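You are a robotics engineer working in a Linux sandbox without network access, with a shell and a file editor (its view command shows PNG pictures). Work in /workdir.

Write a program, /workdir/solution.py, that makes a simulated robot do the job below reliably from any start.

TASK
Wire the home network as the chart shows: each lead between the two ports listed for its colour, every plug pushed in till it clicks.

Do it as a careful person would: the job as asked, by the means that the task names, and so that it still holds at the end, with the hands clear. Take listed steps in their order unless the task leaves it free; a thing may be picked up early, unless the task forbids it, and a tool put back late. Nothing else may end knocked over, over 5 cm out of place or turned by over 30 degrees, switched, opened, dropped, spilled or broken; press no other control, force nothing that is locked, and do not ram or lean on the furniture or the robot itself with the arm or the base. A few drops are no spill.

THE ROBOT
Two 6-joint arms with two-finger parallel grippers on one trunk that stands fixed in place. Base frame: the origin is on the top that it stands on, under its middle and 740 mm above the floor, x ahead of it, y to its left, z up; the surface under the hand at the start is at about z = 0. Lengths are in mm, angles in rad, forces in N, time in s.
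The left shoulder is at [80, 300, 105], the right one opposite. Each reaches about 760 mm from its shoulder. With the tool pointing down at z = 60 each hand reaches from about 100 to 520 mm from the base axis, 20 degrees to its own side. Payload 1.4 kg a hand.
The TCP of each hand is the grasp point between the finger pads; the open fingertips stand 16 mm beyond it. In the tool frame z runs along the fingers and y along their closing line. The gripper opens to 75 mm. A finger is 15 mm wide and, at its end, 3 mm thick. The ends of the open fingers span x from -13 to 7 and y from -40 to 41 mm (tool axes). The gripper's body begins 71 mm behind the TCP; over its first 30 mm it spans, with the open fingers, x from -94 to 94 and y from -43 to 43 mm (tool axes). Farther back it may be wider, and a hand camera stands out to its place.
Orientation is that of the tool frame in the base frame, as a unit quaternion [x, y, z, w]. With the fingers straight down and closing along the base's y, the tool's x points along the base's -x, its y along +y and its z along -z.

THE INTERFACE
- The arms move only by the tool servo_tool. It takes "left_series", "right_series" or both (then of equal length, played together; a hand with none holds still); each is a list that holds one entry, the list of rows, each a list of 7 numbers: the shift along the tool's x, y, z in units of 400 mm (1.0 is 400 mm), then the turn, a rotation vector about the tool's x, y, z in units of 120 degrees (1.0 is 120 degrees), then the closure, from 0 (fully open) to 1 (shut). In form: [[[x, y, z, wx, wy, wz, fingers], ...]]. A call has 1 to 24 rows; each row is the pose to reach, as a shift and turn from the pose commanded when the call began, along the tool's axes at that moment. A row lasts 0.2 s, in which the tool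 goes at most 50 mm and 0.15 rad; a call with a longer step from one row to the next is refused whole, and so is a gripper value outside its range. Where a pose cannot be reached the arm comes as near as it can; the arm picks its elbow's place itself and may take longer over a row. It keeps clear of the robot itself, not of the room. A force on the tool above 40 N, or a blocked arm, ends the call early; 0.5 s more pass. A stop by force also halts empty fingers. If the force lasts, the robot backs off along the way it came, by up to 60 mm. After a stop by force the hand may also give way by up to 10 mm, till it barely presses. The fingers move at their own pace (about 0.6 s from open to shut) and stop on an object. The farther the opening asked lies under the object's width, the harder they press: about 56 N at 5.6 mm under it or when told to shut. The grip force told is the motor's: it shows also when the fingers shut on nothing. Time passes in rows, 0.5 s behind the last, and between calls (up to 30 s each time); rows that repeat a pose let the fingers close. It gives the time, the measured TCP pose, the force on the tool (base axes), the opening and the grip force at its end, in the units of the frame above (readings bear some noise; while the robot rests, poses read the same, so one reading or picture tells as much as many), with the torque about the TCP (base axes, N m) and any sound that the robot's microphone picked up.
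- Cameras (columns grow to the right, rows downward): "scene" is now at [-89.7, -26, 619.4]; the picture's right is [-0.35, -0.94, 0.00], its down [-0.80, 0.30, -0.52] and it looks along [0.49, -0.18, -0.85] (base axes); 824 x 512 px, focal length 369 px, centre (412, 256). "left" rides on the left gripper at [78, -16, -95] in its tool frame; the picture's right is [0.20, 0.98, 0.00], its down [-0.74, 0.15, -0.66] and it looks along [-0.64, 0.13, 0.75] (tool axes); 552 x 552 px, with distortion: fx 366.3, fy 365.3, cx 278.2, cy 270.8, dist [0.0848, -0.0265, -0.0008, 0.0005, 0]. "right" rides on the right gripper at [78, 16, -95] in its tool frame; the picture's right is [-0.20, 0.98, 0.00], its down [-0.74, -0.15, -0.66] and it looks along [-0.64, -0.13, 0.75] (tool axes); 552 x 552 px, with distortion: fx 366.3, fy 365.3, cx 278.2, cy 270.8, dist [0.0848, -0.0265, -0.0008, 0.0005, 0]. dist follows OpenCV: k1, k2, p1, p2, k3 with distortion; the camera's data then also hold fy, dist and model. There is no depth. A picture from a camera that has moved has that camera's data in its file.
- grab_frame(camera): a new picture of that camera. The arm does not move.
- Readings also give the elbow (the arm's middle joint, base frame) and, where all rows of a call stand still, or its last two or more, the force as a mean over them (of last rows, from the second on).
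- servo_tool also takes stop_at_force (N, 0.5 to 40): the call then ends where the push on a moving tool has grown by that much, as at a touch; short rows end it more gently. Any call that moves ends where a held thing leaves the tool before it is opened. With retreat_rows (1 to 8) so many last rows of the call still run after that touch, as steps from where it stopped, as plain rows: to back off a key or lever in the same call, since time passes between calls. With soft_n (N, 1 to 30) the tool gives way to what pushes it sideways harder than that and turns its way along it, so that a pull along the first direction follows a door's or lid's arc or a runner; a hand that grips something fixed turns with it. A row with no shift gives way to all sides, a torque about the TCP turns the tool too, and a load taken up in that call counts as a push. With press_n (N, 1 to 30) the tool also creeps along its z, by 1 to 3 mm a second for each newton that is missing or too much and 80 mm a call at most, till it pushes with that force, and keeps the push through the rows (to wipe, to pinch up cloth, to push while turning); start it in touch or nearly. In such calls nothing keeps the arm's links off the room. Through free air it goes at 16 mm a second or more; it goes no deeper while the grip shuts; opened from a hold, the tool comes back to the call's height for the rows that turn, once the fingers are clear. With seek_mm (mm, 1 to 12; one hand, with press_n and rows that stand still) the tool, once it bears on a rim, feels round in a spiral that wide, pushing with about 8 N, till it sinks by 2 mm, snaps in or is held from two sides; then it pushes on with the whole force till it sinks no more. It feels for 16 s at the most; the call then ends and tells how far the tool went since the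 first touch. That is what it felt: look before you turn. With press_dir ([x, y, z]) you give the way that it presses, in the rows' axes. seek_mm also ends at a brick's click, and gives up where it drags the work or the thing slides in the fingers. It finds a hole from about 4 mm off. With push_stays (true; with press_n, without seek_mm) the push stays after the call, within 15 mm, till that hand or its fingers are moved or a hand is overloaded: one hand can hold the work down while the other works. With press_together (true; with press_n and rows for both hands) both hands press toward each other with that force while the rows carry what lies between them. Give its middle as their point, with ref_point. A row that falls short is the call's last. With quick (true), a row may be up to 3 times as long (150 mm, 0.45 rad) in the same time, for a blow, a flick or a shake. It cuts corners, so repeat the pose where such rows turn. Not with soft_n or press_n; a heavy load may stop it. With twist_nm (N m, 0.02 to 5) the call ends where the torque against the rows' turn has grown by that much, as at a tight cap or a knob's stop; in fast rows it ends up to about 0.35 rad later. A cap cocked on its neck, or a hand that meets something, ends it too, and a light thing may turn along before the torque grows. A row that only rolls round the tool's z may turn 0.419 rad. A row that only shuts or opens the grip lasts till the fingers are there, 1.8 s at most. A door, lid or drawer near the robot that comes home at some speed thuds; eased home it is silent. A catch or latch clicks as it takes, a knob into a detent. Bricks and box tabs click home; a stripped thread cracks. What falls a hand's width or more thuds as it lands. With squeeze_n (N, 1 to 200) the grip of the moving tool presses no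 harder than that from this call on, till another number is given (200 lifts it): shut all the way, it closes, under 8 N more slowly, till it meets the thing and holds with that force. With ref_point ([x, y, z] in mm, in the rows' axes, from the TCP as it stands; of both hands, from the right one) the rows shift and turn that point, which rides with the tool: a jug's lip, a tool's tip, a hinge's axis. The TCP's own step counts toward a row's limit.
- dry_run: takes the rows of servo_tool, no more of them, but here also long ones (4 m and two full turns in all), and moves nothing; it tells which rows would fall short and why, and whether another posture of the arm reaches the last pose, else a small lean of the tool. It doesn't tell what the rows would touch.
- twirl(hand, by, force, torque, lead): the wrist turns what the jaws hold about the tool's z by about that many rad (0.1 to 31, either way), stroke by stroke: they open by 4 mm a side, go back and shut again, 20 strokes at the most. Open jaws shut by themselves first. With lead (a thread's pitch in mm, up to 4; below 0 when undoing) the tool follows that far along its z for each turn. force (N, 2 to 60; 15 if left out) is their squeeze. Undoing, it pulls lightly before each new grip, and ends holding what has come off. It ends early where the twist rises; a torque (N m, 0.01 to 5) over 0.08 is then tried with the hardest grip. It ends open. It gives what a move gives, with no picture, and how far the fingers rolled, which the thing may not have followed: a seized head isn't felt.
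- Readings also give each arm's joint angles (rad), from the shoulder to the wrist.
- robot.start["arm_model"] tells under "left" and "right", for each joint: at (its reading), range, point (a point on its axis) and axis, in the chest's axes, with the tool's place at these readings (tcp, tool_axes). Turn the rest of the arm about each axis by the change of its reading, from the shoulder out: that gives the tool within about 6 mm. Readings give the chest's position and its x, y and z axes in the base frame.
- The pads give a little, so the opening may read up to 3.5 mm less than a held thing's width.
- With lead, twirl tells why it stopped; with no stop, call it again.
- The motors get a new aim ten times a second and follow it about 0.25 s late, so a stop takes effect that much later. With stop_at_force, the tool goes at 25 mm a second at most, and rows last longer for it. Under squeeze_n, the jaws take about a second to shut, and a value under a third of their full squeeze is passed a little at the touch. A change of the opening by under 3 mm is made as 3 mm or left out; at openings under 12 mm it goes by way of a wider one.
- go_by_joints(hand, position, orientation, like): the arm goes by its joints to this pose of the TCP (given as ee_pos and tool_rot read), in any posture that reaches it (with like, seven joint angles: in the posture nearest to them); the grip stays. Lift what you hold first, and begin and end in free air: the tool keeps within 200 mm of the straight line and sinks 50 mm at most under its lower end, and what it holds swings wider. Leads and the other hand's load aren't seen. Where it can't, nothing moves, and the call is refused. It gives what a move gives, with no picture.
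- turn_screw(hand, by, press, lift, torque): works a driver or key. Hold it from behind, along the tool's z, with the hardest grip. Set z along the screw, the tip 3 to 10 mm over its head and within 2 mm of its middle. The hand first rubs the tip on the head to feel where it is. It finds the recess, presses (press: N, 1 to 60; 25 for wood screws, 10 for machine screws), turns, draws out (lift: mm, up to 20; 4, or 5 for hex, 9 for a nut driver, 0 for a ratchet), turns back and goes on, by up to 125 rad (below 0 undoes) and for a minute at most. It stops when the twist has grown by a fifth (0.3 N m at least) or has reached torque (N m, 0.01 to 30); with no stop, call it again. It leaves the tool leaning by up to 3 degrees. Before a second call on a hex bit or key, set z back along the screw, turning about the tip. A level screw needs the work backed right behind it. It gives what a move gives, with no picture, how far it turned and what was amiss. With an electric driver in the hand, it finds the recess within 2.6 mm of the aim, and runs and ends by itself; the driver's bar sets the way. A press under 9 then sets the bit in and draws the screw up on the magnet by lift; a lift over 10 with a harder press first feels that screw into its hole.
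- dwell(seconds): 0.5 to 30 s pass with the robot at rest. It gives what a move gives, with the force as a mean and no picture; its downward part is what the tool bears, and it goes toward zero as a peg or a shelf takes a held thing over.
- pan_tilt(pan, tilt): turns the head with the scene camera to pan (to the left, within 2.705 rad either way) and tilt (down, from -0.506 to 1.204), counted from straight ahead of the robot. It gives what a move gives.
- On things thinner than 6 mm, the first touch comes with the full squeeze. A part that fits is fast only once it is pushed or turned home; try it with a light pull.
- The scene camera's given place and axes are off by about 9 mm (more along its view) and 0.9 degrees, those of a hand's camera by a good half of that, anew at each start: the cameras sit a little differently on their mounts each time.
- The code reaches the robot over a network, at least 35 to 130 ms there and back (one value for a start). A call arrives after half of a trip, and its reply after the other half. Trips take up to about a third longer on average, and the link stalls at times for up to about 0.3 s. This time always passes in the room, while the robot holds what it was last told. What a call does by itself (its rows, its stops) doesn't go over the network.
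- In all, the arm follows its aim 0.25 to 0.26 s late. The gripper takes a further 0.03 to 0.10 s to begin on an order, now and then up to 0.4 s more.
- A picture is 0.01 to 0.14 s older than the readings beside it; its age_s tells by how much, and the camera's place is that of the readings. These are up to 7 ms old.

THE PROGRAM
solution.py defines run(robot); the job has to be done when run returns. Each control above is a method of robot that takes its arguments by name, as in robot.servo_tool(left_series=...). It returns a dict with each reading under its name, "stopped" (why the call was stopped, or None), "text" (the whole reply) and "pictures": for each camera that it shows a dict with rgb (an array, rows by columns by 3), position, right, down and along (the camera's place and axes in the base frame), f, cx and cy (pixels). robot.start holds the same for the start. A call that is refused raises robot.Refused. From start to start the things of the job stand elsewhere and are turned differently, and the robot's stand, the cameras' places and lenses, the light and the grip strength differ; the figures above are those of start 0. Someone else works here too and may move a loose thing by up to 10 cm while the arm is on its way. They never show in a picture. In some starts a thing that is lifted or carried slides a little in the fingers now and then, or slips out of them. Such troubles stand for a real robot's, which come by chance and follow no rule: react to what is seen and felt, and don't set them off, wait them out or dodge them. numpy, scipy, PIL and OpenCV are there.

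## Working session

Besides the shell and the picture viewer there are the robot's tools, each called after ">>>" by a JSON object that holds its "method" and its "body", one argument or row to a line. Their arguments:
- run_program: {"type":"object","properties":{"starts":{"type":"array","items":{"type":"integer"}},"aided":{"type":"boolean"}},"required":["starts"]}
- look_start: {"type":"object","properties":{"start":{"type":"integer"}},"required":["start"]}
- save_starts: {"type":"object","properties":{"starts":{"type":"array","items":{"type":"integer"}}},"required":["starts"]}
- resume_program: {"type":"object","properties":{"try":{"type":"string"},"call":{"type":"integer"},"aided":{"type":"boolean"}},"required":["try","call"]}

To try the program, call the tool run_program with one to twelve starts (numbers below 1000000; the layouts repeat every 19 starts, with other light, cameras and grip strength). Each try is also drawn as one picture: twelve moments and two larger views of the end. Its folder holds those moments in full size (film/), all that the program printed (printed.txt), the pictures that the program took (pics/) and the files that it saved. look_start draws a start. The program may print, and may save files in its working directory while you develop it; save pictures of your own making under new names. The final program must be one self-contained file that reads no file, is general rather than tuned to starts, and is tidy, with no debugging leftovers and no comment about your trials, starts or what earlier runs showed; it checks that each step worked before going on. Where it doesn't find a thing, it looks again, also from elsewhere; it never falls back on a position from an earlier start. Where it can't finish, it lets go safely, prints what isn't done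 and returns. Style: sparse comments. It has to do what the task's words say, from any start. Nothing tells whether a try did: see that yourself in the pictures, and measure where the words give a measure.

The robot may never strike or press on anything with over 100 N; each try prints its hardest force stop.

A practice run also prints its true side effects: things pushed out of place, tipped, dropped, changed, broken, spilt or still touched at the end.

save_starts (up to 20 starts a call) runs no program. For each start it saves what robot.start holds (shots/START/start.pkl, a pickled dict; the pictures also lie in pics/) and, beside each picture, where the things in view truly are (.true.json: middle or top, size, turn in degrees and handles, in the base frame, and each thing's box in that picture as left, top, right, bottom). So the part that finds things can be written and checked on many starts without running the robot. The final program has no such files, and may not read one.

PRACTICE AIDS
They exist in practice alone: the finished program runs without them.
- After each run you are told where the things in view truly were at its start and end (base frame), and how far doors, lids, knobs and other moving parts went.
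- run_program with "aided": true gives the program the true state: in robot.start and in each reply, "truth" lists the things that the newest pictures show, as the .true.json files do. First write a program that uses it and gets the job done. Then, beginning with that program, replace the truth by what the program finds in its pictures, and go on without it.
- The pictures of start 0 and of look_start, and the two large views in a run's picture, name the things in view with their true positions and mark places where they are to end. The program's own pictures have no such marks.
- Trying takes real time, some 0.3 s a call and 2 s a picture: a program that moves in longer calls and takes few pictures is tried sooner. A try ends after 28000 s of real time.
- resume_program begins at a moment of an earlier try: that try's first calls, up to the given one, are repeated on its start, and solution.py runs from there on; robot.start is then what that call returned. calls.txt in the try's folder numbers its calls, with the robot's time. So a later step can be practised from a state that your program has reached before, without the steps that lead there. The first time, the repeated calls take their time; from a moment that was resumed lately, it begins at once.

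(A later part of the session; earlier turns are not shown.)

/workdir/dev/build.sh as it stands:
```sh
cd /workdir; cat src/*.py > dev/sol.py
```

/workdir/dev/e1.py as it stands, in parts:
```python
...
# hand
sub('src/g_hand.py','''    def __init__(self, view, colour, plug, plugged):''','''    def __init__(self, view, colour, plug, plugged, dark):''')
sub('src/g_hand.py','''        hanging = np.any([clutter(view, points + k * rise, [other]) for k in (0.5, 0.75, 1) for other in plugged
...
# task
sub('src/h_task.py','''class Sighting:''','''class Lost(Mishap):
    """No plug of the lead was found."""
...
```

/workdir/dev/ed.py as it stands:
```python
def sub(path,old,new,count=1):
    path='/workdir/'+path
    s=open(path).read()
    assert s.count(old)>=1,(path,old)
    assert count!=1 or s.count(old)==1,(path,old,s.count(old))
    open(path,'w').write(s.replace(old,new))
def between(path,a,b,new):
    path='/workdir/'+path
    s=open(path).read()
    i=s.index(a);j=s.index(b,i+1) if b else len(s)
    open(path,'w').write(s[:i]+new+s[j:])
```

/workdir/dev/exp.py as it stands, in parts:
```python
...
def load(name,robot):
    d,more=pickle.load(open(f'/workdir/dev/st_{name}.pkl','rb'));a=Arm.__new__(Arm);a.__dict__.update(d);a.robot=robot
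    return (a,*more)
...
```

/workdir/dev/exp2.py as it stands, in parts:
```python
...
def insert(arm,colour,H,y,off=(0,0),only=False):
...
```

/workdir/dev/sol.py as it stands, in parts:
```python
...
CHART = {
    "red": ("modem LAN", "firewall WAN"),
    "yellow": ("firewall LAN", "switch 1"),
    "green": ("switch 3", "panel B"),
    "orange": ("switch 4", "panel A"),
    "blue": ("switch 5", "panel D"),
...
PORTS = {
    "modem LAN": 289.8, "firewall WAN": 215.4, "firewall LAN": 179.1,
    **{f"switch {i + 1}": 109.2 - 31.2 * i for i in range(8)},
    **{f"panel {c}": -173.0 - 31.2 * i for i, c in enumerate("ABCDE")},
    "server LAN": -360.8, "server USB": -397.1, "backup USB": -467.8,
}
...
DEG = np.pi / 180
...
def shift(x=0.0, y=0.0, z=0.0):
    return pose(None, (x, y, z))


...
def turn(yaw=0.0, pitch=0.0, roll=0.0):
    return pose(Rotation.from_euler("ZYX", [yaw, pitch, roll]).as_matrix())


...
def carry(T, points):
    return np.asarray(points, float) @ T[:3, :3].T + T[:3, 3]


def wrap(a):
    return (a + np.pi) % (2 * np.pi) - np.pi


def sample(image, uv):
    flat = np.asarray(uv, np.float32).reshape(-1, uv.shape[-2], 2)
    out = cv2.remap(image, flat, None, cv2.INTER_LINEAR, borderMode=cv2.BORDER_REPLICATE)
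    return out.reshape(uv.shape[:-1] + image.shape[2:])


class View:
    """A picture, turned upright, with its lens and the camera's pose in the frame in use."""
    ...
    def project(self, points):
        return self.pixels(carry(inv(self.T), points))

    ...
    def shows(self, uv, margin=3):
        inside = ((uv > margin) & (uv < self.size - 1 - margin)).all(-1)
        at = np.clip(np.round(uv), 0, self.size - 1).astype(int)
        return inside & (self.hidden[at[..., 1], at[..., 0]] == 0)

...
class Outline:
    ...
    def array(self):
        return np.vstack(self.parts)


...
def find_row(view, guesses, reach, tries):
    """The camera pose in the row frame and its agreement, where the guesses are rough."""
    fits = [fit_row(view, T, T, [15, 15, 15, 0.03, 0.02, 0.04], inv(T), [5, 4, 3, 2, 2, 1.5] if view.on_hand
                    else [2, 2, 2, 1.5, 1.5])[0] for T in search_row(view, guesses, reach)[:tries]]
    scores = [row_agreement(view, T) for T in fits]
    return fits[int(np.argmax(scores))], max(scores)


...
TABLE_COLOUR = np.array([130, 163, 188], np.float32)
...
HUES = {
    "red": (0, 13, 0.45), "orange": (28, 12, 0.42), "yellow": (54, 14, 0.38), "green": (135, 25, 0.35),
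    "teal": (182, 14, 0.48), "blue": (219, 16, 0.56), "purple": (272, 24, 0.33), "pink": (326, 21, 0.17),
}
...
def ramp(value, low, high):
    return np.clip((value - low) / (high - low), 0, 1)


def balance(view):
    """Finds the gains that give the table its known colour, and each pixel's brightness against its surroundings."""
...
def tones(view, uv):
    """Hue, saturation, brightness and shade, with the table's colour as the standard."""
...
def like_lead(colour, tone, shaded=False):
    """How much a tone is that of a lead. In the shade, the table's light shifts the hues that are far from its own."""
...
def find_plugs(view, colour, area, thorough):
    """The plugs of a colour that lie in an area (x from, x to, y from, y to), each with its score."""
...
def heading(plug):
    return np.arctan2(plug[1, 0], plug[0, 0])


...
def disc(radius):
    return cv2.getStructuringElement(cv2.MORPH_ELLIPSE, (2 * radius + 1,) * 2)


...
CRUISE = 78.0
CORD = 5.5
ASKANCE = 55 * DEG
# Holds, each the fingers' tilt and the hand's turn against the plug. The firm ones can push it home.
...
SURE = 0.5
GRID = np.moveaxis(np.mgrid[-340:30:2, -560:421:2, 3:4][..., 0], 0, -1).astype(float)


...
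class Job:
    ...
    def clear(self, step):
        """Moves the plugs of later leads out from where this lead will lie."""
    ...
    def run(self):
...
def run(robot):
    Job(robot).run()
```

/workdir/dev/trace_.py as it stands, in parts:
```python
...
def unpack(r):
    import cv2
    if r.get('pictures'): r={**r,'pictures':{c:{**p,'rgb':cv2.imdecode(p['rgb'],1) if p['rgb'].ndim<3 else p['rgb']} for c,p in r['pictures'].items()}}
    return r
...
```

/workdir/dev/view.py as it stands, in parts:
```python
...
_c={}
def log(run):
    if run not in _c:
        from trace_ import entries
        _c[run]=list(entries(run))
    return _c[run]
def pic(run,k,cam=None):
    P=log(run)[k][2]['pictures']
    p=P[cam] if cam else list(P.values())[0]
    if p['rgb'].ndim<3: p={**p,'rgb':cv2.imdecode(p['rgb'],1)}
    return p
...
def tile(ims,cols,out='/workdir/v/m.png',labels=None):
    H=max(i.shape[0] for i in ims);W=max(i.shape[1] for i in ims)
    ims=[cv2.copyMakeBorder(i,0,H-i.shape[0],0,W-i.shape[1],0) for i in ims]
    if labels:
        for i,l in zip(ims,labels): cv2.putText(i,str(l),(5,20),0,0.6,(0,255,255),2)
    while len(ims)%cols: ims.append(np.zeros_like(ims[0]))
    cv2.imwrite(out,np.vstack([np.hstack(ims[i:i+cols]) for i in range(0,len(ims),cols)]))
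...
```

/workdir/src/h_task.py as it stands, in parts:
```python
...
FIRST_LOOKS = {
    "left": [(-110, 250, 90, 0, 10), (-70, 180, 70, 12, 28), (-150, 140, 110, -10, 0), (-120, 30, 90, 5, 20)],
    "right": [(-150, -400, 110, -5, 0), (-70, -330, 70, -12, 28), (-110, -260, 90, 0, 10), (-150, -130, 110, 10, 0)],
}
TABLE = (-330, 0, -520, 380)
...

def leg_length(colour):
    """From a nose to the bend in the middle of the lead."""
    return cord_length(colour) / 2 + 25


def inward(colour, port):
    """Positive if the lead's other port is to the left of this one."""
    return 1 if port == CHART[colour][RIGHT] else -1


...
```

```bash
cd /workdir; cat /tmp/bash_jobs.1000/d4a43e5a98dd/stdout; cat > src/da_cords.py <<'E'


# ---------------------------------------------------------------- cords in a picture

CORD = 5.5
STEP = 6.0
GRID = np.moveaxis(np.mgrid[-420:40:2, -580:441:2, 3:4][..., 0], 0, -1).astype(float)


def lead_length(colour):
    return 345.0 if colour in ("red", "yellow", "black") else 425.0


def on_grid(values, points):
    return sample(values, (points[..., 1::-1] - GRID[0, 0, 1::-1]) / 2)


def lead_maps(view):
    """How much each lead shows on each cell of the table."""
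    uv = view.project(GRID)
    tone, seen = tones(view, uv), view.shows(uv) & (GRID[..., 0] < -6)
    return {colour: np.float32(like_lead(colour, tone) * seen) for colour in CHART}


def follow(lead, starts, length):
    """The smooth line of this length that runs most on the lead, from one of these (x, y, heading)."""
    lines, ways, scores = starts[:, None, :2], starts[:, 2], np.zeros(len(starts))
    bends = np.array([-45, -32, -20, -11, -4, 0, 4, 11, 20, 32, 45]) * DEG
    for _ in range(round(length / STEP)):
        ways = ways[:, None] + bends
        steps = STEP * np.dstack([np.cos(ways), np.sin(ways)])
        ends = lines[:, -1:] + steps
        new = (np.linalg.norm(ends[:, :, None] - lines[:, None, :-3], axis=-1) > 5).all(-1)
        scores = scores[:, None] + new * (on_grid(lead, ends) + on_grid(lead, ends - steps / 2)) - 2.5 * bends ** 2
        order = np.argsort(-scores, axis=None)
        cells = np.round(np.dstack([ends / 3, wrap(ways) / 0.3])).reshape(-1, 3)[order] @ (1e5, 1e2, 1)
        i, j = np.divmod(order[np.sort(np.unique(cells, return_index=True)[1])[:500]], len(bends))
        lines, ways, scores = np.hstack([lines[i], ends[i, j, None]]), ways[i, j], scores[i, j]
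    return lines[0]


def trace(maps, colour, port=None):
    """Points along a lead, from its plugged end if it has one. It may pass under the others."""
    own = cv2.GaussianBlur(maps[colour], (0, 0), 0.7)
    lead = np.maximum(own, 0.2 * np.max([maps[other] for other in HUES], 0))
    if port:
        starts = np.array([(-30, PORTS[port] + dy, np.pi) for dy in range(-20, 21, 2)])
        line = follow(lead, starts, lead_length(colour) - 50)
    else:
        cells = GRID[own >= min(0.5, own.max())][::3]
        starts = np.array([(x, y, a) for x, y, _ in cells for a in np.arange(0, 360, 45) * DEG])
        line = follow(lead, starts, lead_length(colour))
    for again in (not port, False):
        line = line[:np.cumsum(on_grid(own, line) - 0.25).argmax() + 1]
        if again and len(line) > 4:
            way = np.arctan2(*(line[-4] - line[-1])[::-1])
            line = follow(lead, np.array([(*line[-1], way + a) for a in (-0.4, 0, 0.4)]), lead_length(colour) - 10)
    return line
E
cat > dev/tc.py <<'E'
# python3 tc.py cols RUN[:from[:to[:step]]]... : traces on the overviews
from view import *
import view,time
from sol import *
cols=int(sys.argv[1]);ims=[];lab=[];s=1500/cols/GRID.shape[1]
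for a in sys.argv[2:]:
    run,*r=a.split(':');run=run if '_' in run else os.environ.get('R','037')+'_start'+run;L=log(run);r=list(map(int,r))+[0,99999,1][len(r):]
    head=next(e[2]['T'] for e in L if e[0]=='note' and e[1]=='scene')
    ins=[]
    for l in open(glob.glob(f'/workdir/runs/{run}*')[0]+'/trace.txt'):
        w=l.split()
        if w[2]=='rock' and 'snap' in l: ins.append((int(w[0]),w[4]+' '+w[5]))
    for k in [k for k in range(r[0],min(r[1],len(L))) if L[k][0]=='grab_frame' and L[k][1]['camera']=='scene'][::r[2]]:
        v=View(pic(run,k));v.T=head;balance(v);uv=v.project(GRID).astype(np.float32)
        im=cv2.resize(np.clip(cv2.remap(v.rgb,uv,None,cv2.INTER_CUBIC),0,255)[::-1,::-1,::-1].astype(np.uint8),None,fx=s,fy=s)
        t=time.time();maps=lead_maps(v);o=''
        for c in CHART:
            ports={p for n,p in ins if n<k and p in CHART[c]}
            if len(ports)==2: continue
            line=trace(maps,c,*ports);o+=' %s%s:%d'%(c[:3],'*'*len(ports),len(line)*STEP)
            p=np.round((GRID[-1,-1,1::-1]-line[:,::-1])/2*s).astype(int)
            for q in p[::2]: cv2.circle(im,tuple(q),1,(255,255,255),-1)
            cv2.circle(im,tuple(p[0]),4,(0,0,0),1);cv2.circle(im,tuple(p[-1]),4,(0,0,0),1)
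        print(run[9:],k,o,'%.1fs'%(time.time()-t));ims.append(im);lab.append(f'{run[9:]}:{k}')
    view._c.clear()
tile(ims,cols,labels=lab)
E
cd dev; python3 - <<'E'
from ed import *
sub('src/g_hand.py','CORD = 5.5\n','')
sub('src/h_task.py','GRID = np.moveaxis(np.mgrid[-340:30:2, -560:421:2, 3:4][..., 0], 0, -1).astype(float)\n','')
E
ls ../src; sleep 45; cat /tmp/bash_jobs.1000/d4a43e5a98dd/stdout
```

```text
032:13 0.75:-12 0.74:-17 0.74:-17 0.72:-14 | 0.84:-7 0.78:-8 0.74:-5 0.67:-3 42s
032:14 0.79:-16 0.72:-18 0.72:-26 0.69:-24 | 0.84:-12 0.79:-12 0.75:-14 0.69:-16 33s
032:32 0.75:-3 0.73:-7 0.71:-5 0.71:-8 | 0.82:1 0.79:2 0.73:4 0.69:7 36s
033:13 0.75:-12 0.74:-17 0.74:-17 0.73:-14 | 0.84:-8 0.78:-8 0.75:-6 0.67:-2 32s
033:22 0.78:-21 0.76:-32 0.75:-30 0.74:-22 | 0.85:-15 0.79:-18 0.78:-19 0.69:-18 34s
033:3 0.75:-2 0.72:-1 0.70:-7 0.67:-10 | 0.83:6 0.80:4 0.74:4 0.66:4 33s
035:0 0.78:-13 0.77:-15 0.77:-17 0.75:-9 | 0.82:-0 0.79:-5 0.73:1 0.66:6 36s
037:58 0.75:-3 0.74:-18 0.73:-8 0.73:-11 | 0.82:4 0.80:2 0.76:2 0.71:1 34s
037:59 0.75:1 0.74:1 0.74:1 0.74:1 | 0.82:3 0.82:10 0.74:3 0.67:2 30s
037:61 0.78:-0 0.75:8 0.74:1 0.73:9 | 0.79:6 0.74:13 0.68:16 0.80:12 32s
037:62 0.77:-7 0.72:1 0.70:-0 0.69:9 | 0.84:-17 0.77:-6 0.73:-7 0.79:-4 33s
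037:66 0.75:0 0.73:6 0.69:2 0.68:6 | 0.80:8 0.74:11 0.66:21 0.81:6 33s
037:68 0.74:7 0.73:5 0.71:3 0.70:1 | 0.81:10 0.74:7 0.66:8 0.82:5 37s
037:69 0.77:4 0.72:7 0.71:4 0.69:7 | 0.83:-7 0.80:0 0.73:-6 0.62:-9 31s
037:71 0.76:-5 0.72:-4 0.71:-11 0.70:-10 | 0.81:5 0.81:4 0.73:2 0.66:-0 29s
037:72 0.80:-4 0.79:6 0.77:1 0.77:4 | 0.71:16 0.67:17 0.81:11 0.81:22 30s
037:73 0.78:-21 0.74:-26 0.73:-21 0.73:-25 | 0.84:-20 0.80:-28 0.75:-32 0.70:-37 35s
037:74 0.77:-19 0.72:-19 0.71:-25 0.70:-25 | 0.83:-4 0.79:-10 0.74:-8 0.67:-7 41s
037:75 0.77:5 0.70:-1 0.66:-5 0.65:2 | 0.82:4 0.70:-2 0.81:-0 !0.51:-5 41s
a_geom.py
b_edges.py
c_fingers.py
d_plugs.py
da_cords.py
e_kin.py
f_arm.py
g_hand.py
h_task.py
032:13 0.75:-12 0.74:-17 0.74:-17 0.72:-14 | 0.84:-7 0.78:-8 0.74:-5 0.67:-3 42s
032:14 0.79:-16 0.72:-18 0.72:-26 0.69:-24 | 0.84:-12 0.79:-12 0.75:-14 0.69:-16 33s
032:32 0.75:-3 0.73:-7 0.71:-5 0.71:-8 | 0.82:1 0.79:2 0.73:4 0.69:7 36s
033:13 0.75:-12 0.74:-17 0.74:-17 0.73:-14 | 0.84:-8 0.78:-8 0.75:-6 0.67:-2 32s
033:22 0.78:-21 0.76:-32 0.75:-30 0.74:-22 | 0.85:-15 0.79:-18 0.78:-19 0.69:-18 34s
033:3 0.75:-2 0.72:-1 0.70:-7 0.67:-10 | 0.83:6 0.80:4 0.74:4 0.66:4 33s
035:0 0.78:-13 0.77:-15 0.77:-17 0.75:-9 | 0.82:-0 0.79:-5 0.73:1 0.66:6 36s
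037:58 0.75:-3 0.74:-18 0.73:-8 0.73:-11 | 0.82:4 0.80:2 0.76:2 0.71:1 34s
037:59 0.75:1 0.74:1 0.74:1 0.74:1 | 0.82:3 0.82:10 0.74:3 0.67:2 30s
037:61 0.78:-0 0.75:8 0.74:1 0.73:9 | 0.79:6 0.74:13 0.68:16 0.80:12 32s
037:62 0.77:-7 0.72:1 0.70:-0 0.69:9 | 0.84:-17 0.77:-6 0.73:-7 0.79:-4 33s
037:66 0.75:0 0.73:6 0.69:2 0.68:6 | 0.80:8 0.74:11 0.66:21 0.81:6 33s
037:68 0.74:7 0.73:5 0.71:3 0.70:1 | 0.81:10 0.74:7 0.66:8 0.82:5 37s
037:69 0.77:4 0.72:7 0.71:4 0.69:7 | 0.83:-7 0.80:0 0.73:-6 0.62:-9 31s
037:71 0.76:-5 0.72:-4 0.71:-11 0.70:-10 | 0.81:5 0.81:4 0.73:2 0.66:-0 29s
037:72 0.80:-4 0.79:6 0.77:1 0.77:4 | 0.71:16 0.67:17 0.81:11 0.81:22 30s
037:73 0.78:-21 0.74:-26 0.73:-21 0.73:-25 | 0.84:-20 0.80:-28 0.75:-32 0.70:-37 35s
037:74 0.77:-19 0.72:-19 0.71:-25 0.70:-25 | 0.83:-4 0.79:-10 0.74:-8 0.67:-7 41s
037:75 0.77:5 0.70:-1 0.66:-5 0.65:2 | 0.82:4 0.70:-2 0.81:-0 !0.51:-5 41s
```

```bash
cd /workdir/dev; mv ../src/da_cords.py ../src/e_cords.py; sed -i 's/(-150, -130, 110, 10, 0)/(-140, -140, 100, 10, 14)/; s/(-150, 140, 110, -10, 0)/(-150, 140, 110, -10, 6)/' ../src/h_task.py; sh build.sh; python3 tc.py 3 58:620:630 58:1880:1890 59:3000:3130:9 69:2200:2210 71:1840:2000:9 72:1400:1470:9 74:1900:1920 75:2000:2100:9 66:2300:2340:9
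```

```text
58 625  red:318 yel:342 gre:264 ora:354 blu:420 pin:420 pur:420 tea:216 bla:342 9.5s
58 1882  red:342 yel:342 gre*:240 ora:408 blu:420 pin*:258 tea:210 bla:342 6.0s
59 3065  red:252 yel:168 ora:228 blu*:378 bla*:66 3.2s
69 2202  red:342 yel:342 ora:414 blu:420 pin*:6 tea*:378 bla*:300 4.7s
71 1848  red:126 yel:156 ora:420 3.3s
72 1426  red:342 yel:342 gre:420 ora:408 blu:420 pin:420 tea:324 bla:342 8.4s
74 1912  red:342 yel:258 ora:420 2.7s
75 2040  red:336 yel:330 ora*:354 2.6s
66 2332  red:114 yel:210 ora:420 3.4s
```

View /workdir/v/m.png

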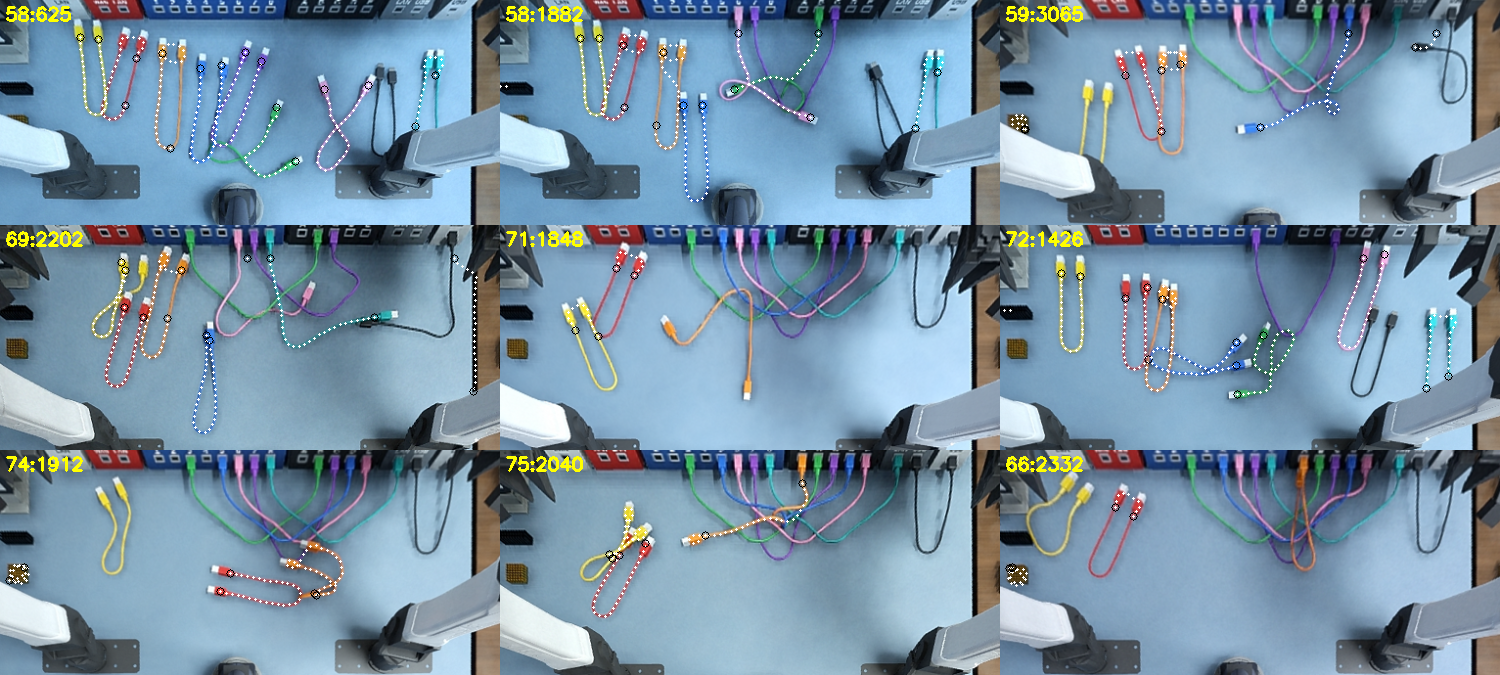

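```bash
cd /workdir/dev; cat > an40.py <<'E'
import pickle,glob
from trace_ import unpack
from sol import *
A={c:[] for c in HUES};N=[]
for f in sorted(glob.glob('/workdir/tmp/cal/03[57]*')):
    E=pickle.load(open(f,'rb'));v=View(unpack(next(e[2] for e in E if e[0]=='grab_frame'))['pictures']['scene'])
    g=[turn(a*DEG)@shift(-x,-60)@v.told for a in (-2,2) for x in range(370,551,20)]
    v.T=find_row(v,g,(160,15),6)[0];balance(v)
    uv=v.project(GRID[60:200,30:470]);tone=tones(v,uv);r,g,b=np.moveaxis(sample(v.rgb,uv)*v.gain/TABLE_COLOUR,-1,0)
    ang=np.arctan2(b-g,r-g)/DEG;mag=np.hypot(b-g,r-g);allm=0
    for c in HUES:
        m=cv2.dilate(np.uint8(like_lead(c,tone)>0.8),disc(1))>0;allm=allm|m;m&=mag>0.15
        a=ang[m];a=np.where(a>160,a-360,a);A[c].append(np.percentile(a,[15,50,85]))
    N.append(np.percentile(mag[cv2.dilate(np.uint8(allm),disc(4))==0],[50,90]))
for c in A: print(c,np.round(np.min(A[c],0)),np.round(np.median(A[c],0)),np.round(np.max(A[c],0)))
print(np.round(np.array(N).T,2))
E
python3 an40.py
```

```text
red [-7. -3. -0.] [-3. -1.  0.] [-2. -0.  1.]
orange [-39. -34. -29.] [-36. -32. -25.] [-33. -26. -21.]
yellow [-68. -66. -62.] [-67. -63. -60.] [-65. -60. -56.]
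green [-149. -143. -138.] [-145. -140. -137.] [-143. -139. -136.]
teal [-181. -173. -169.] [-179. -171. -167.] [-174. -169. -160.]
blue [118. 122. 125.] [121. 125. 127.] [123. 127. 131.]
purple [38. 43. 52.] [45. 50. 59.] [49. 54. 63.]
pink [-2.  0.  6.] [-0.  2. 10.] [ 1.  8. 15.]
[[0.03 0.03 0.03 0.03 0.03 0.03 0.03 0.02 0.03 0.03 0.02 0.02 0.02]
 [0.09 0.18 0.29 0.31 0.24 0.26 0.1  0.07 0.09 0.08 0.1  0.18 0.06]]
```

```bash
cd /workdir; cat > src/e_cords.py <<'E'


# ---------------------------------------------------------------- cords in a picture

CORD = 5.5
STEP = 6.0
GRID = np.moveaxis(np.mgrid[-400:30:2, -530:381:2, 3:4][..., 0], 0, -1).astype(float)
# The way that each lead's colour lies off the table's (degrees), which blur does not change.
TINTS = {"red": -1, "orange": -32, "yellow": -63, "green": -140, "teal": -171, "blue": 125, "purple": 50, "pink": 4}


def leg_length(colour):
    """From a nose to the bend in the middle of the lead."""
    return 165.0 if colour in ("red", "yellow", "black") else 205.0


def lead_maps(view, points):
    """How much each lead shows at each of these points."""
    uv = view.project(points)
    r, g, b = np.moveaxis(sample(view.rgb, uv) * view.gain / TABLE_COLOUR, -1, 0)
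    tint = np.arctan2(b - g, r - g)
    # White lies the same way as orange.
    strong = ramp(np.hypot(b - g, r - g) - 0.3 * np.maximum(np.cos(tint + 0.5), 0) ** 12, 0.1, 0.26)
    maps = {colour: strong * ramp(np.abs(wrap(tint - way * DEG)), 0.36, 0.2) for colour, way in TINTS.items()}
    maps["black"] = ramp(sample(view.shade, uv), 0.8, 0.6) * (1 - strong)
    return {colour: np.float32(shown * view.shows(uv) * (points[..., 0] < -6)) for colour, shown in maps.items()}


def on_grid(values, points):
    return sample(values, (points[..., 1::-1] - GRID[0, 0, 1::-1]) / 2)


def trace(maps, colour, starts, length):
    """The smooth line that runs most on a lead, from one of these (x, y, heading). It may pass under other leads."""
    own = cv2.GaussianBlur(maps[colour], (0, 0), 0.8)
    lead = np.maximum(own, 0.25 * np.max([maps[other] for other in TINTS], 0)) - 0.3
    lines, ways, scores = starts[:, None, :2], starts[:, 2], np.zeros(len(starts))
    bends, best = np.array([-45, -32, -20, -11, -4, 0, 4, 11, 20, 32, 45]) * DEG, (0.0, lines[0])
    for _ in range(round(length / STEP)):
        ways = ways[:, None] + bends
        steps = STEP * np.dstack([np.cos(ways), np.sin(ways)])
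        ends = lines[:, -1:] + steps
        new = (np.linalg.norm(ends[:, :, None] - lines[:, None, :-3], axis=-1) > 5).all(-1)
        scores = scores[:, None] + np.where(new, on_grid(lead, ends) + on_grid(lead, ends - steps / 2), -0.6) - 2 * bends ** 2
        order = np.argsort(-scores, axis=None)
        cells = np.round(np.dstack([ends / 3, wrap(ways) / 0.3])).reshape(-1, 3)[order] @ (1e5, 1e2, 1)
        i, j = np.divmod(order[np.sort(np.unique(cells, return_index=True)[1])[:400]], len(bends))
        lines, ways, scores = np.hstack([lines[i], ends[i, j, None]]), ways[i, j], scores[i, j]
        best = max(best, (scores[0], lines[0]), key=lambda pair: pair[0])
    return np.insert(best[1], 2, CORD / 2, axis=1)


def cord_shift(view, colour, points):
    """How far off these points of a cord it is seen to lie, or None."""
    moves = np.mgrid[-20:21, -20:21, :1].reshape(3, -1).T
    like = like_lead(colour, tones(view, view.project(points + moves[:, None]))).reshape(41, 41, -1)
    like = cv2.GaussianBlur(np.float32(like @ np.hanning(len(points) + 2)[1:-1]), (0, 0), 1.5).ravel() * 2 / (len(points) + 1)
    k = np.argmax(like - 0.012 * np.linalg.norm(moves, axis=1))
    return moves[k] if like[k] > 0.35 else None
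E
cd dev; python3 - <<'E'
from ed import *
between('src/h_task.py','def leg_length','def inward','')
sub('dev/tc.py','maps=lead_maps(v)','maps=lead_maps(v,GRID)')
sub('dev/tc.py','line=trace(maps,c,*ports);','''P=[T for _,T in find_plugs(v,c,TABLE,False)][:1]
            if not ports and not P: continue
            st=np.array([(-28,PORTS[list(ports)[0]]+dy,np.pi) for dy in range(-20,21,2)]) if ports else np.array([(*carry(P[0],(-45,dy,0))[:2],heading(P[0])+np.pi) for dy in range(-6,7,2)])
            line=trace(maps,c,st,2*leg_length(c)-45);''')
E
sh build.sh; python3 tc.py 3 58:620:630 58:1880:1890 59:3000:3130:9 69:2200:2210 71:1840:2000:9 72:1400:1470:9 74:1900:1920 75:2000:2100:9 66:2300:2340:9
```

```text
Traceback (most recent call last):
  File "/workdir/dev/tc.py", line 24, in <module>
    p=np.round((GRID[-1,-1,1::-1]-line[:,::-1])/2*s).astype(int)
                ~~~~~~~~~~~~~~~~~^~~~~~~~~~~~~
ValueError: operands could not be broadcast together with shapes (2,) (49,3) 
```

View /workdir/v/m.png

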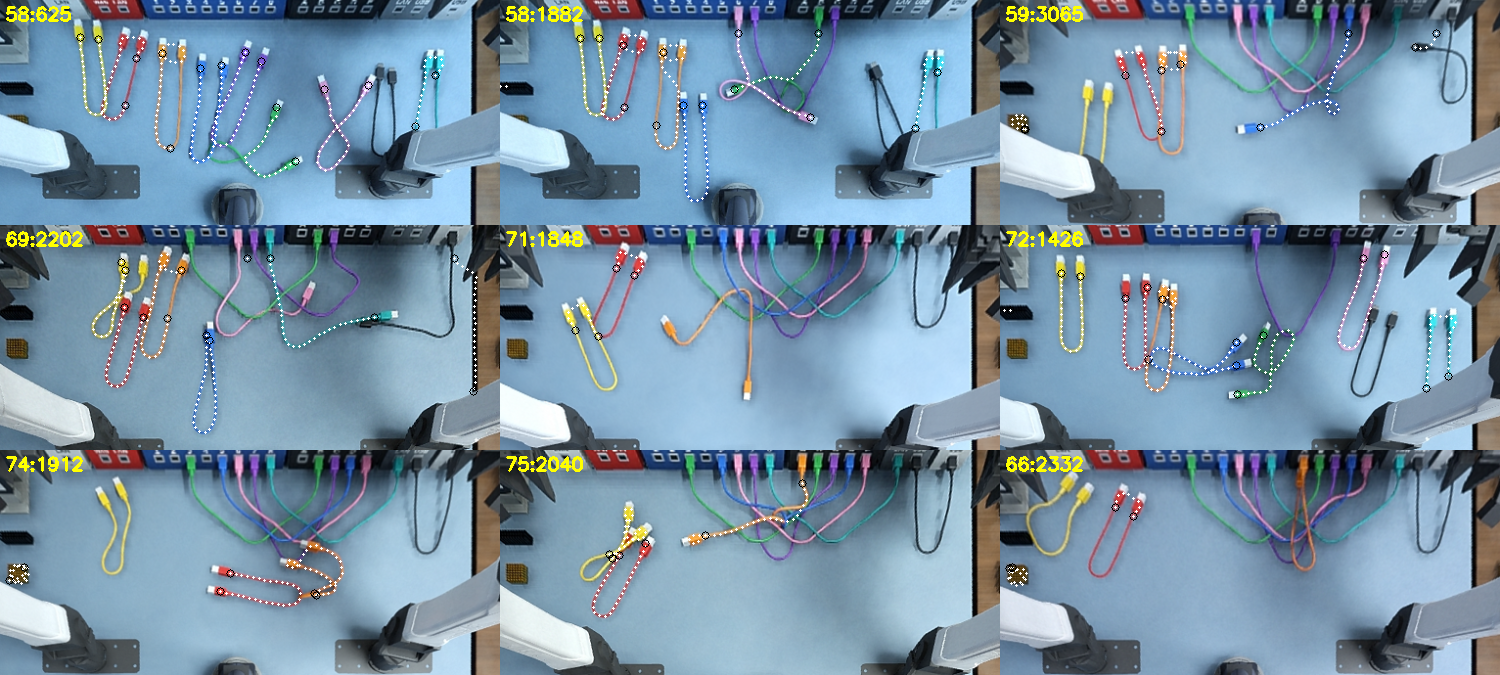

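```bash
cd /workdir; wc -l src/*.py; cat dev/build.sh; cat src/a_geom.py
```

```text
  150 src/a_geom.py
  210 src/b_edges.py
   56 src/c_fingers.py
  339 src/d_plugs.py
   59 src/e_cords.py
   43 src/e_kin.py
  214 src/f_arm.py
  423 src/g_hand.py
  450 src/h_task.py
 1944 total
cd /workdir; cat src/*.py > dev/sol.py
"""Wires the home network: nine leads, each between the two ports that the chart lists.

Lengths are in mm. Poses are 4x4 matrices. The row frame stands on the table under the middle
of the switch's face: x into the devices, y to the left, z up. A plug's frame is at the tip of
its nose: x the way it points, z toward its latch.
"""
from contextlib import contextmanager, suppress

import cv2
import numpy as np
from scipy.ndimage import gaussian_filter1d
from scipy.spatial.transform import Rotation

CHART = {
    "red": ("modem LAN", "firewall WAN"),
    "yellow": ("firewall LAN", "switch 1"),
    "green": ("switch 3", "panel B"),
    "orange": ("switch 4", "panel A"),
    "blue": ("switch 5", "panel D"),
    "pink": ("switch 6", "panel E"),
    "purple": ("switch 7", "panel C"),
    "teal": ("switch 8", "server LAN"),
    "black": ("server USB", "backup USB"),
}

# The equipment: each port's y, and each device's left and right y, height and colour.
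PORTS = {
    "modem LAN": 289.8, "firewall WAN": 215.4, "firewall LAN": 179.1,
    **{f"switch {i + 1}": 109.2 - 31.2 * i for i in range(8)},
    **{f"panel {c}": -173.0 - 31.2 * i for i, c in enumerate("ABCDE")},
    "server LAN": -360.8, "server USB": -397.1, "backup USB": -467.8,
}
DEVICES = {
    "modem": (322.8, 256.0, 54.4, (215, 215, 215)),
    "firewall": (245.9, 147.9, 54.4, (190, 35, 35)),
    "switch": (137.7, -138.0, 54.3, (30, 70, 160)),
    "panel": (-148.3, -322.6, 54.3, (30, 30, 32)),
    "server": (-332.9, -425.0, 83.2, (115, 120, 128)),
    "backup": (-435.6, -499.0, 54.1, (200, 200, 205)),
}
PORT_Z = 27.5
PORT_FRAME = (18.7, 16.8)
PORT_HOLE = {False: (13.0, 9.0), True: (13.1, 5.5)}

DEG = np.pi / 180


def unit(v):
    v = np.asarray(v, float)
    return v / np.maximum(np.linalg.norm(v, axis=-1, keepdims=True), 1e-12)


def pose(rot=None, pos=(0, 0, 0)):
    T = np.eye(4)
    if rot is not None:
        T[:3, :3] = rot
    T[:3, 3] = pos
    return T


def shift(x=0.0, y=0.0, z=0.0):
    return pose(None, (x, y, z))


def twist(v):
    """The pose of a six-vector: shift, then rotation vector."""
    return pose(cv2.Rodrigues(np.asarray(v[3:6], float))[0], v[:3])


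def untwist(T):
    return np.r_[T[:3, 3], Rotation.from_matrix(T[:3, :3]).as_rotvec()]


def turn(yaw=0.0, pitch=0.0, roll=0.0):
    return pose(Rotation.from_euler("ZYX", [yaw, pitch, roll]).as_matrix())


def angles(T):
    return Rotation.from_matrix(T[:3, :3]).as_euler("ZYX")


def inv(T):
    return pose(T[:3, :3].T, -T[:3, :3].T @ T[:3, 3])


def carry(T, points):
    return np.asarray(points, float) @ T[:3, :3].T + T[:3, 3]


def wrap(a):
    return (a + np.pi) % (2 * np.pi) - np.pi


def sample(image, uv):
    flat = np.asarray(uv, np.float32).reshape(-1, uv.shape[-2], 2)
    out = cv2.remap(image, flat, None, cv2.INTER_LINEAR, borderMode=cv2.BORDER_REPLICATE)
    return out.reshape(uv.shape[:-1] + image.shape[2:])


class View:
    """A picture, turned upright, with its lens and the camera's pose in the frame in use."""

    def __init__(self, picture):
        self.rgb = np.asarray(picture["rgb"])
        self.size = np.array(self.rgb.shape[1::-1])
        self.focal = np.array([picture["f"], picture.get("fy", picture["f"])], float)
        self.centre = np.array([picture["cx"], picture["cy"]], float)
        self.dist = np.array(picture.get("dist", np.zeros(5)), float)
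        axes = np.array([picture["right"], picture["down"], picture["along"]], float).T
        self.on_hand = "dist" in picture
        if self.on_hand:
            self.rgb = self.rgb[::-1, ::-1]
            self.centre = self.size - 1 - self.centre
            self.dist = self.dist * [1, 1, -1, -1, 1]
            axes = axes * [-1, -1, 1]
        self.rgb = np.ascontiguousarray(self.rgb, np.float32)
        self.told = pose(Rotation.from_matrix(axes).as_matrix(), picture["position"])
        self.T = self.told
        self.hidden = np.zeros(self.rgb.shape[:2], np.uint8)

    def pixels(self, X):
        depth = np.maximum(X[..., 2], 1.0)
        x, y = X[..., 0] / depth, X[..., 1] / depth
        k1, k2, p1, p2, k3 = self.dist
        r2 = np.minimum(x * x + y * y, 1.6)
        gain = 1 + r2 * (k1 + r2 * (k2 + r2 * k3))
        u = x * gain + 2 * p1 * x * y + p2 * (r2 + 2 * x * x)
        v = y * gain + 2 * p2 * x * y + p1 * (r2 + 2 * y * y)
        return np.stack([u, v], -1) * self.focal + self.centre

    def project(self, points):
        return self.pixels(carry(inv(self.T), points))

    def on_plane(self, uv, z):
        K = np.array([[self.focal[0], 0, self.centre[0]], [0, self.focal[1], self.centre[1]], [0, 0, 1]])
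        xy = cv2.undistortPoints(np.asarray(uv, float).reshape(-1, 1, 2), K, self.dist)[:, 0]
        rays = np.c_[xy, np.ones(len(xy))] @ self.T[:3, :3].T
        return self.T[:3, 3] + rays * ((z - self.T[2, 3]) / np.minimum(rays[:, 2], -1e-3))[:, None]

    def shows(self, uv, margin=3):
        inside = ((uv > margin) & (uv < self.size - 1 - margin)).all(-1)
        at = np.clip(np.round(uv), 0, self.size - 1).astype(int)
        return inside & (self.hidden[at[..., 1], at[..., 0]] == 0)

    def hide(self, X):
        """Marks what lies behind the hull of these points, given in the camera's frame."""
        if X[:, 2].min() > 10:
            hull = cv2.convexHull(np.round(np.clip(self.pixels(X), -4000, 4000)).astype(np.int32))
            cv2.fillConvexPoly(self.hidden, hull, 1)
            cv2.polylines(self.hidden, [hull], True, 1, 2)
```

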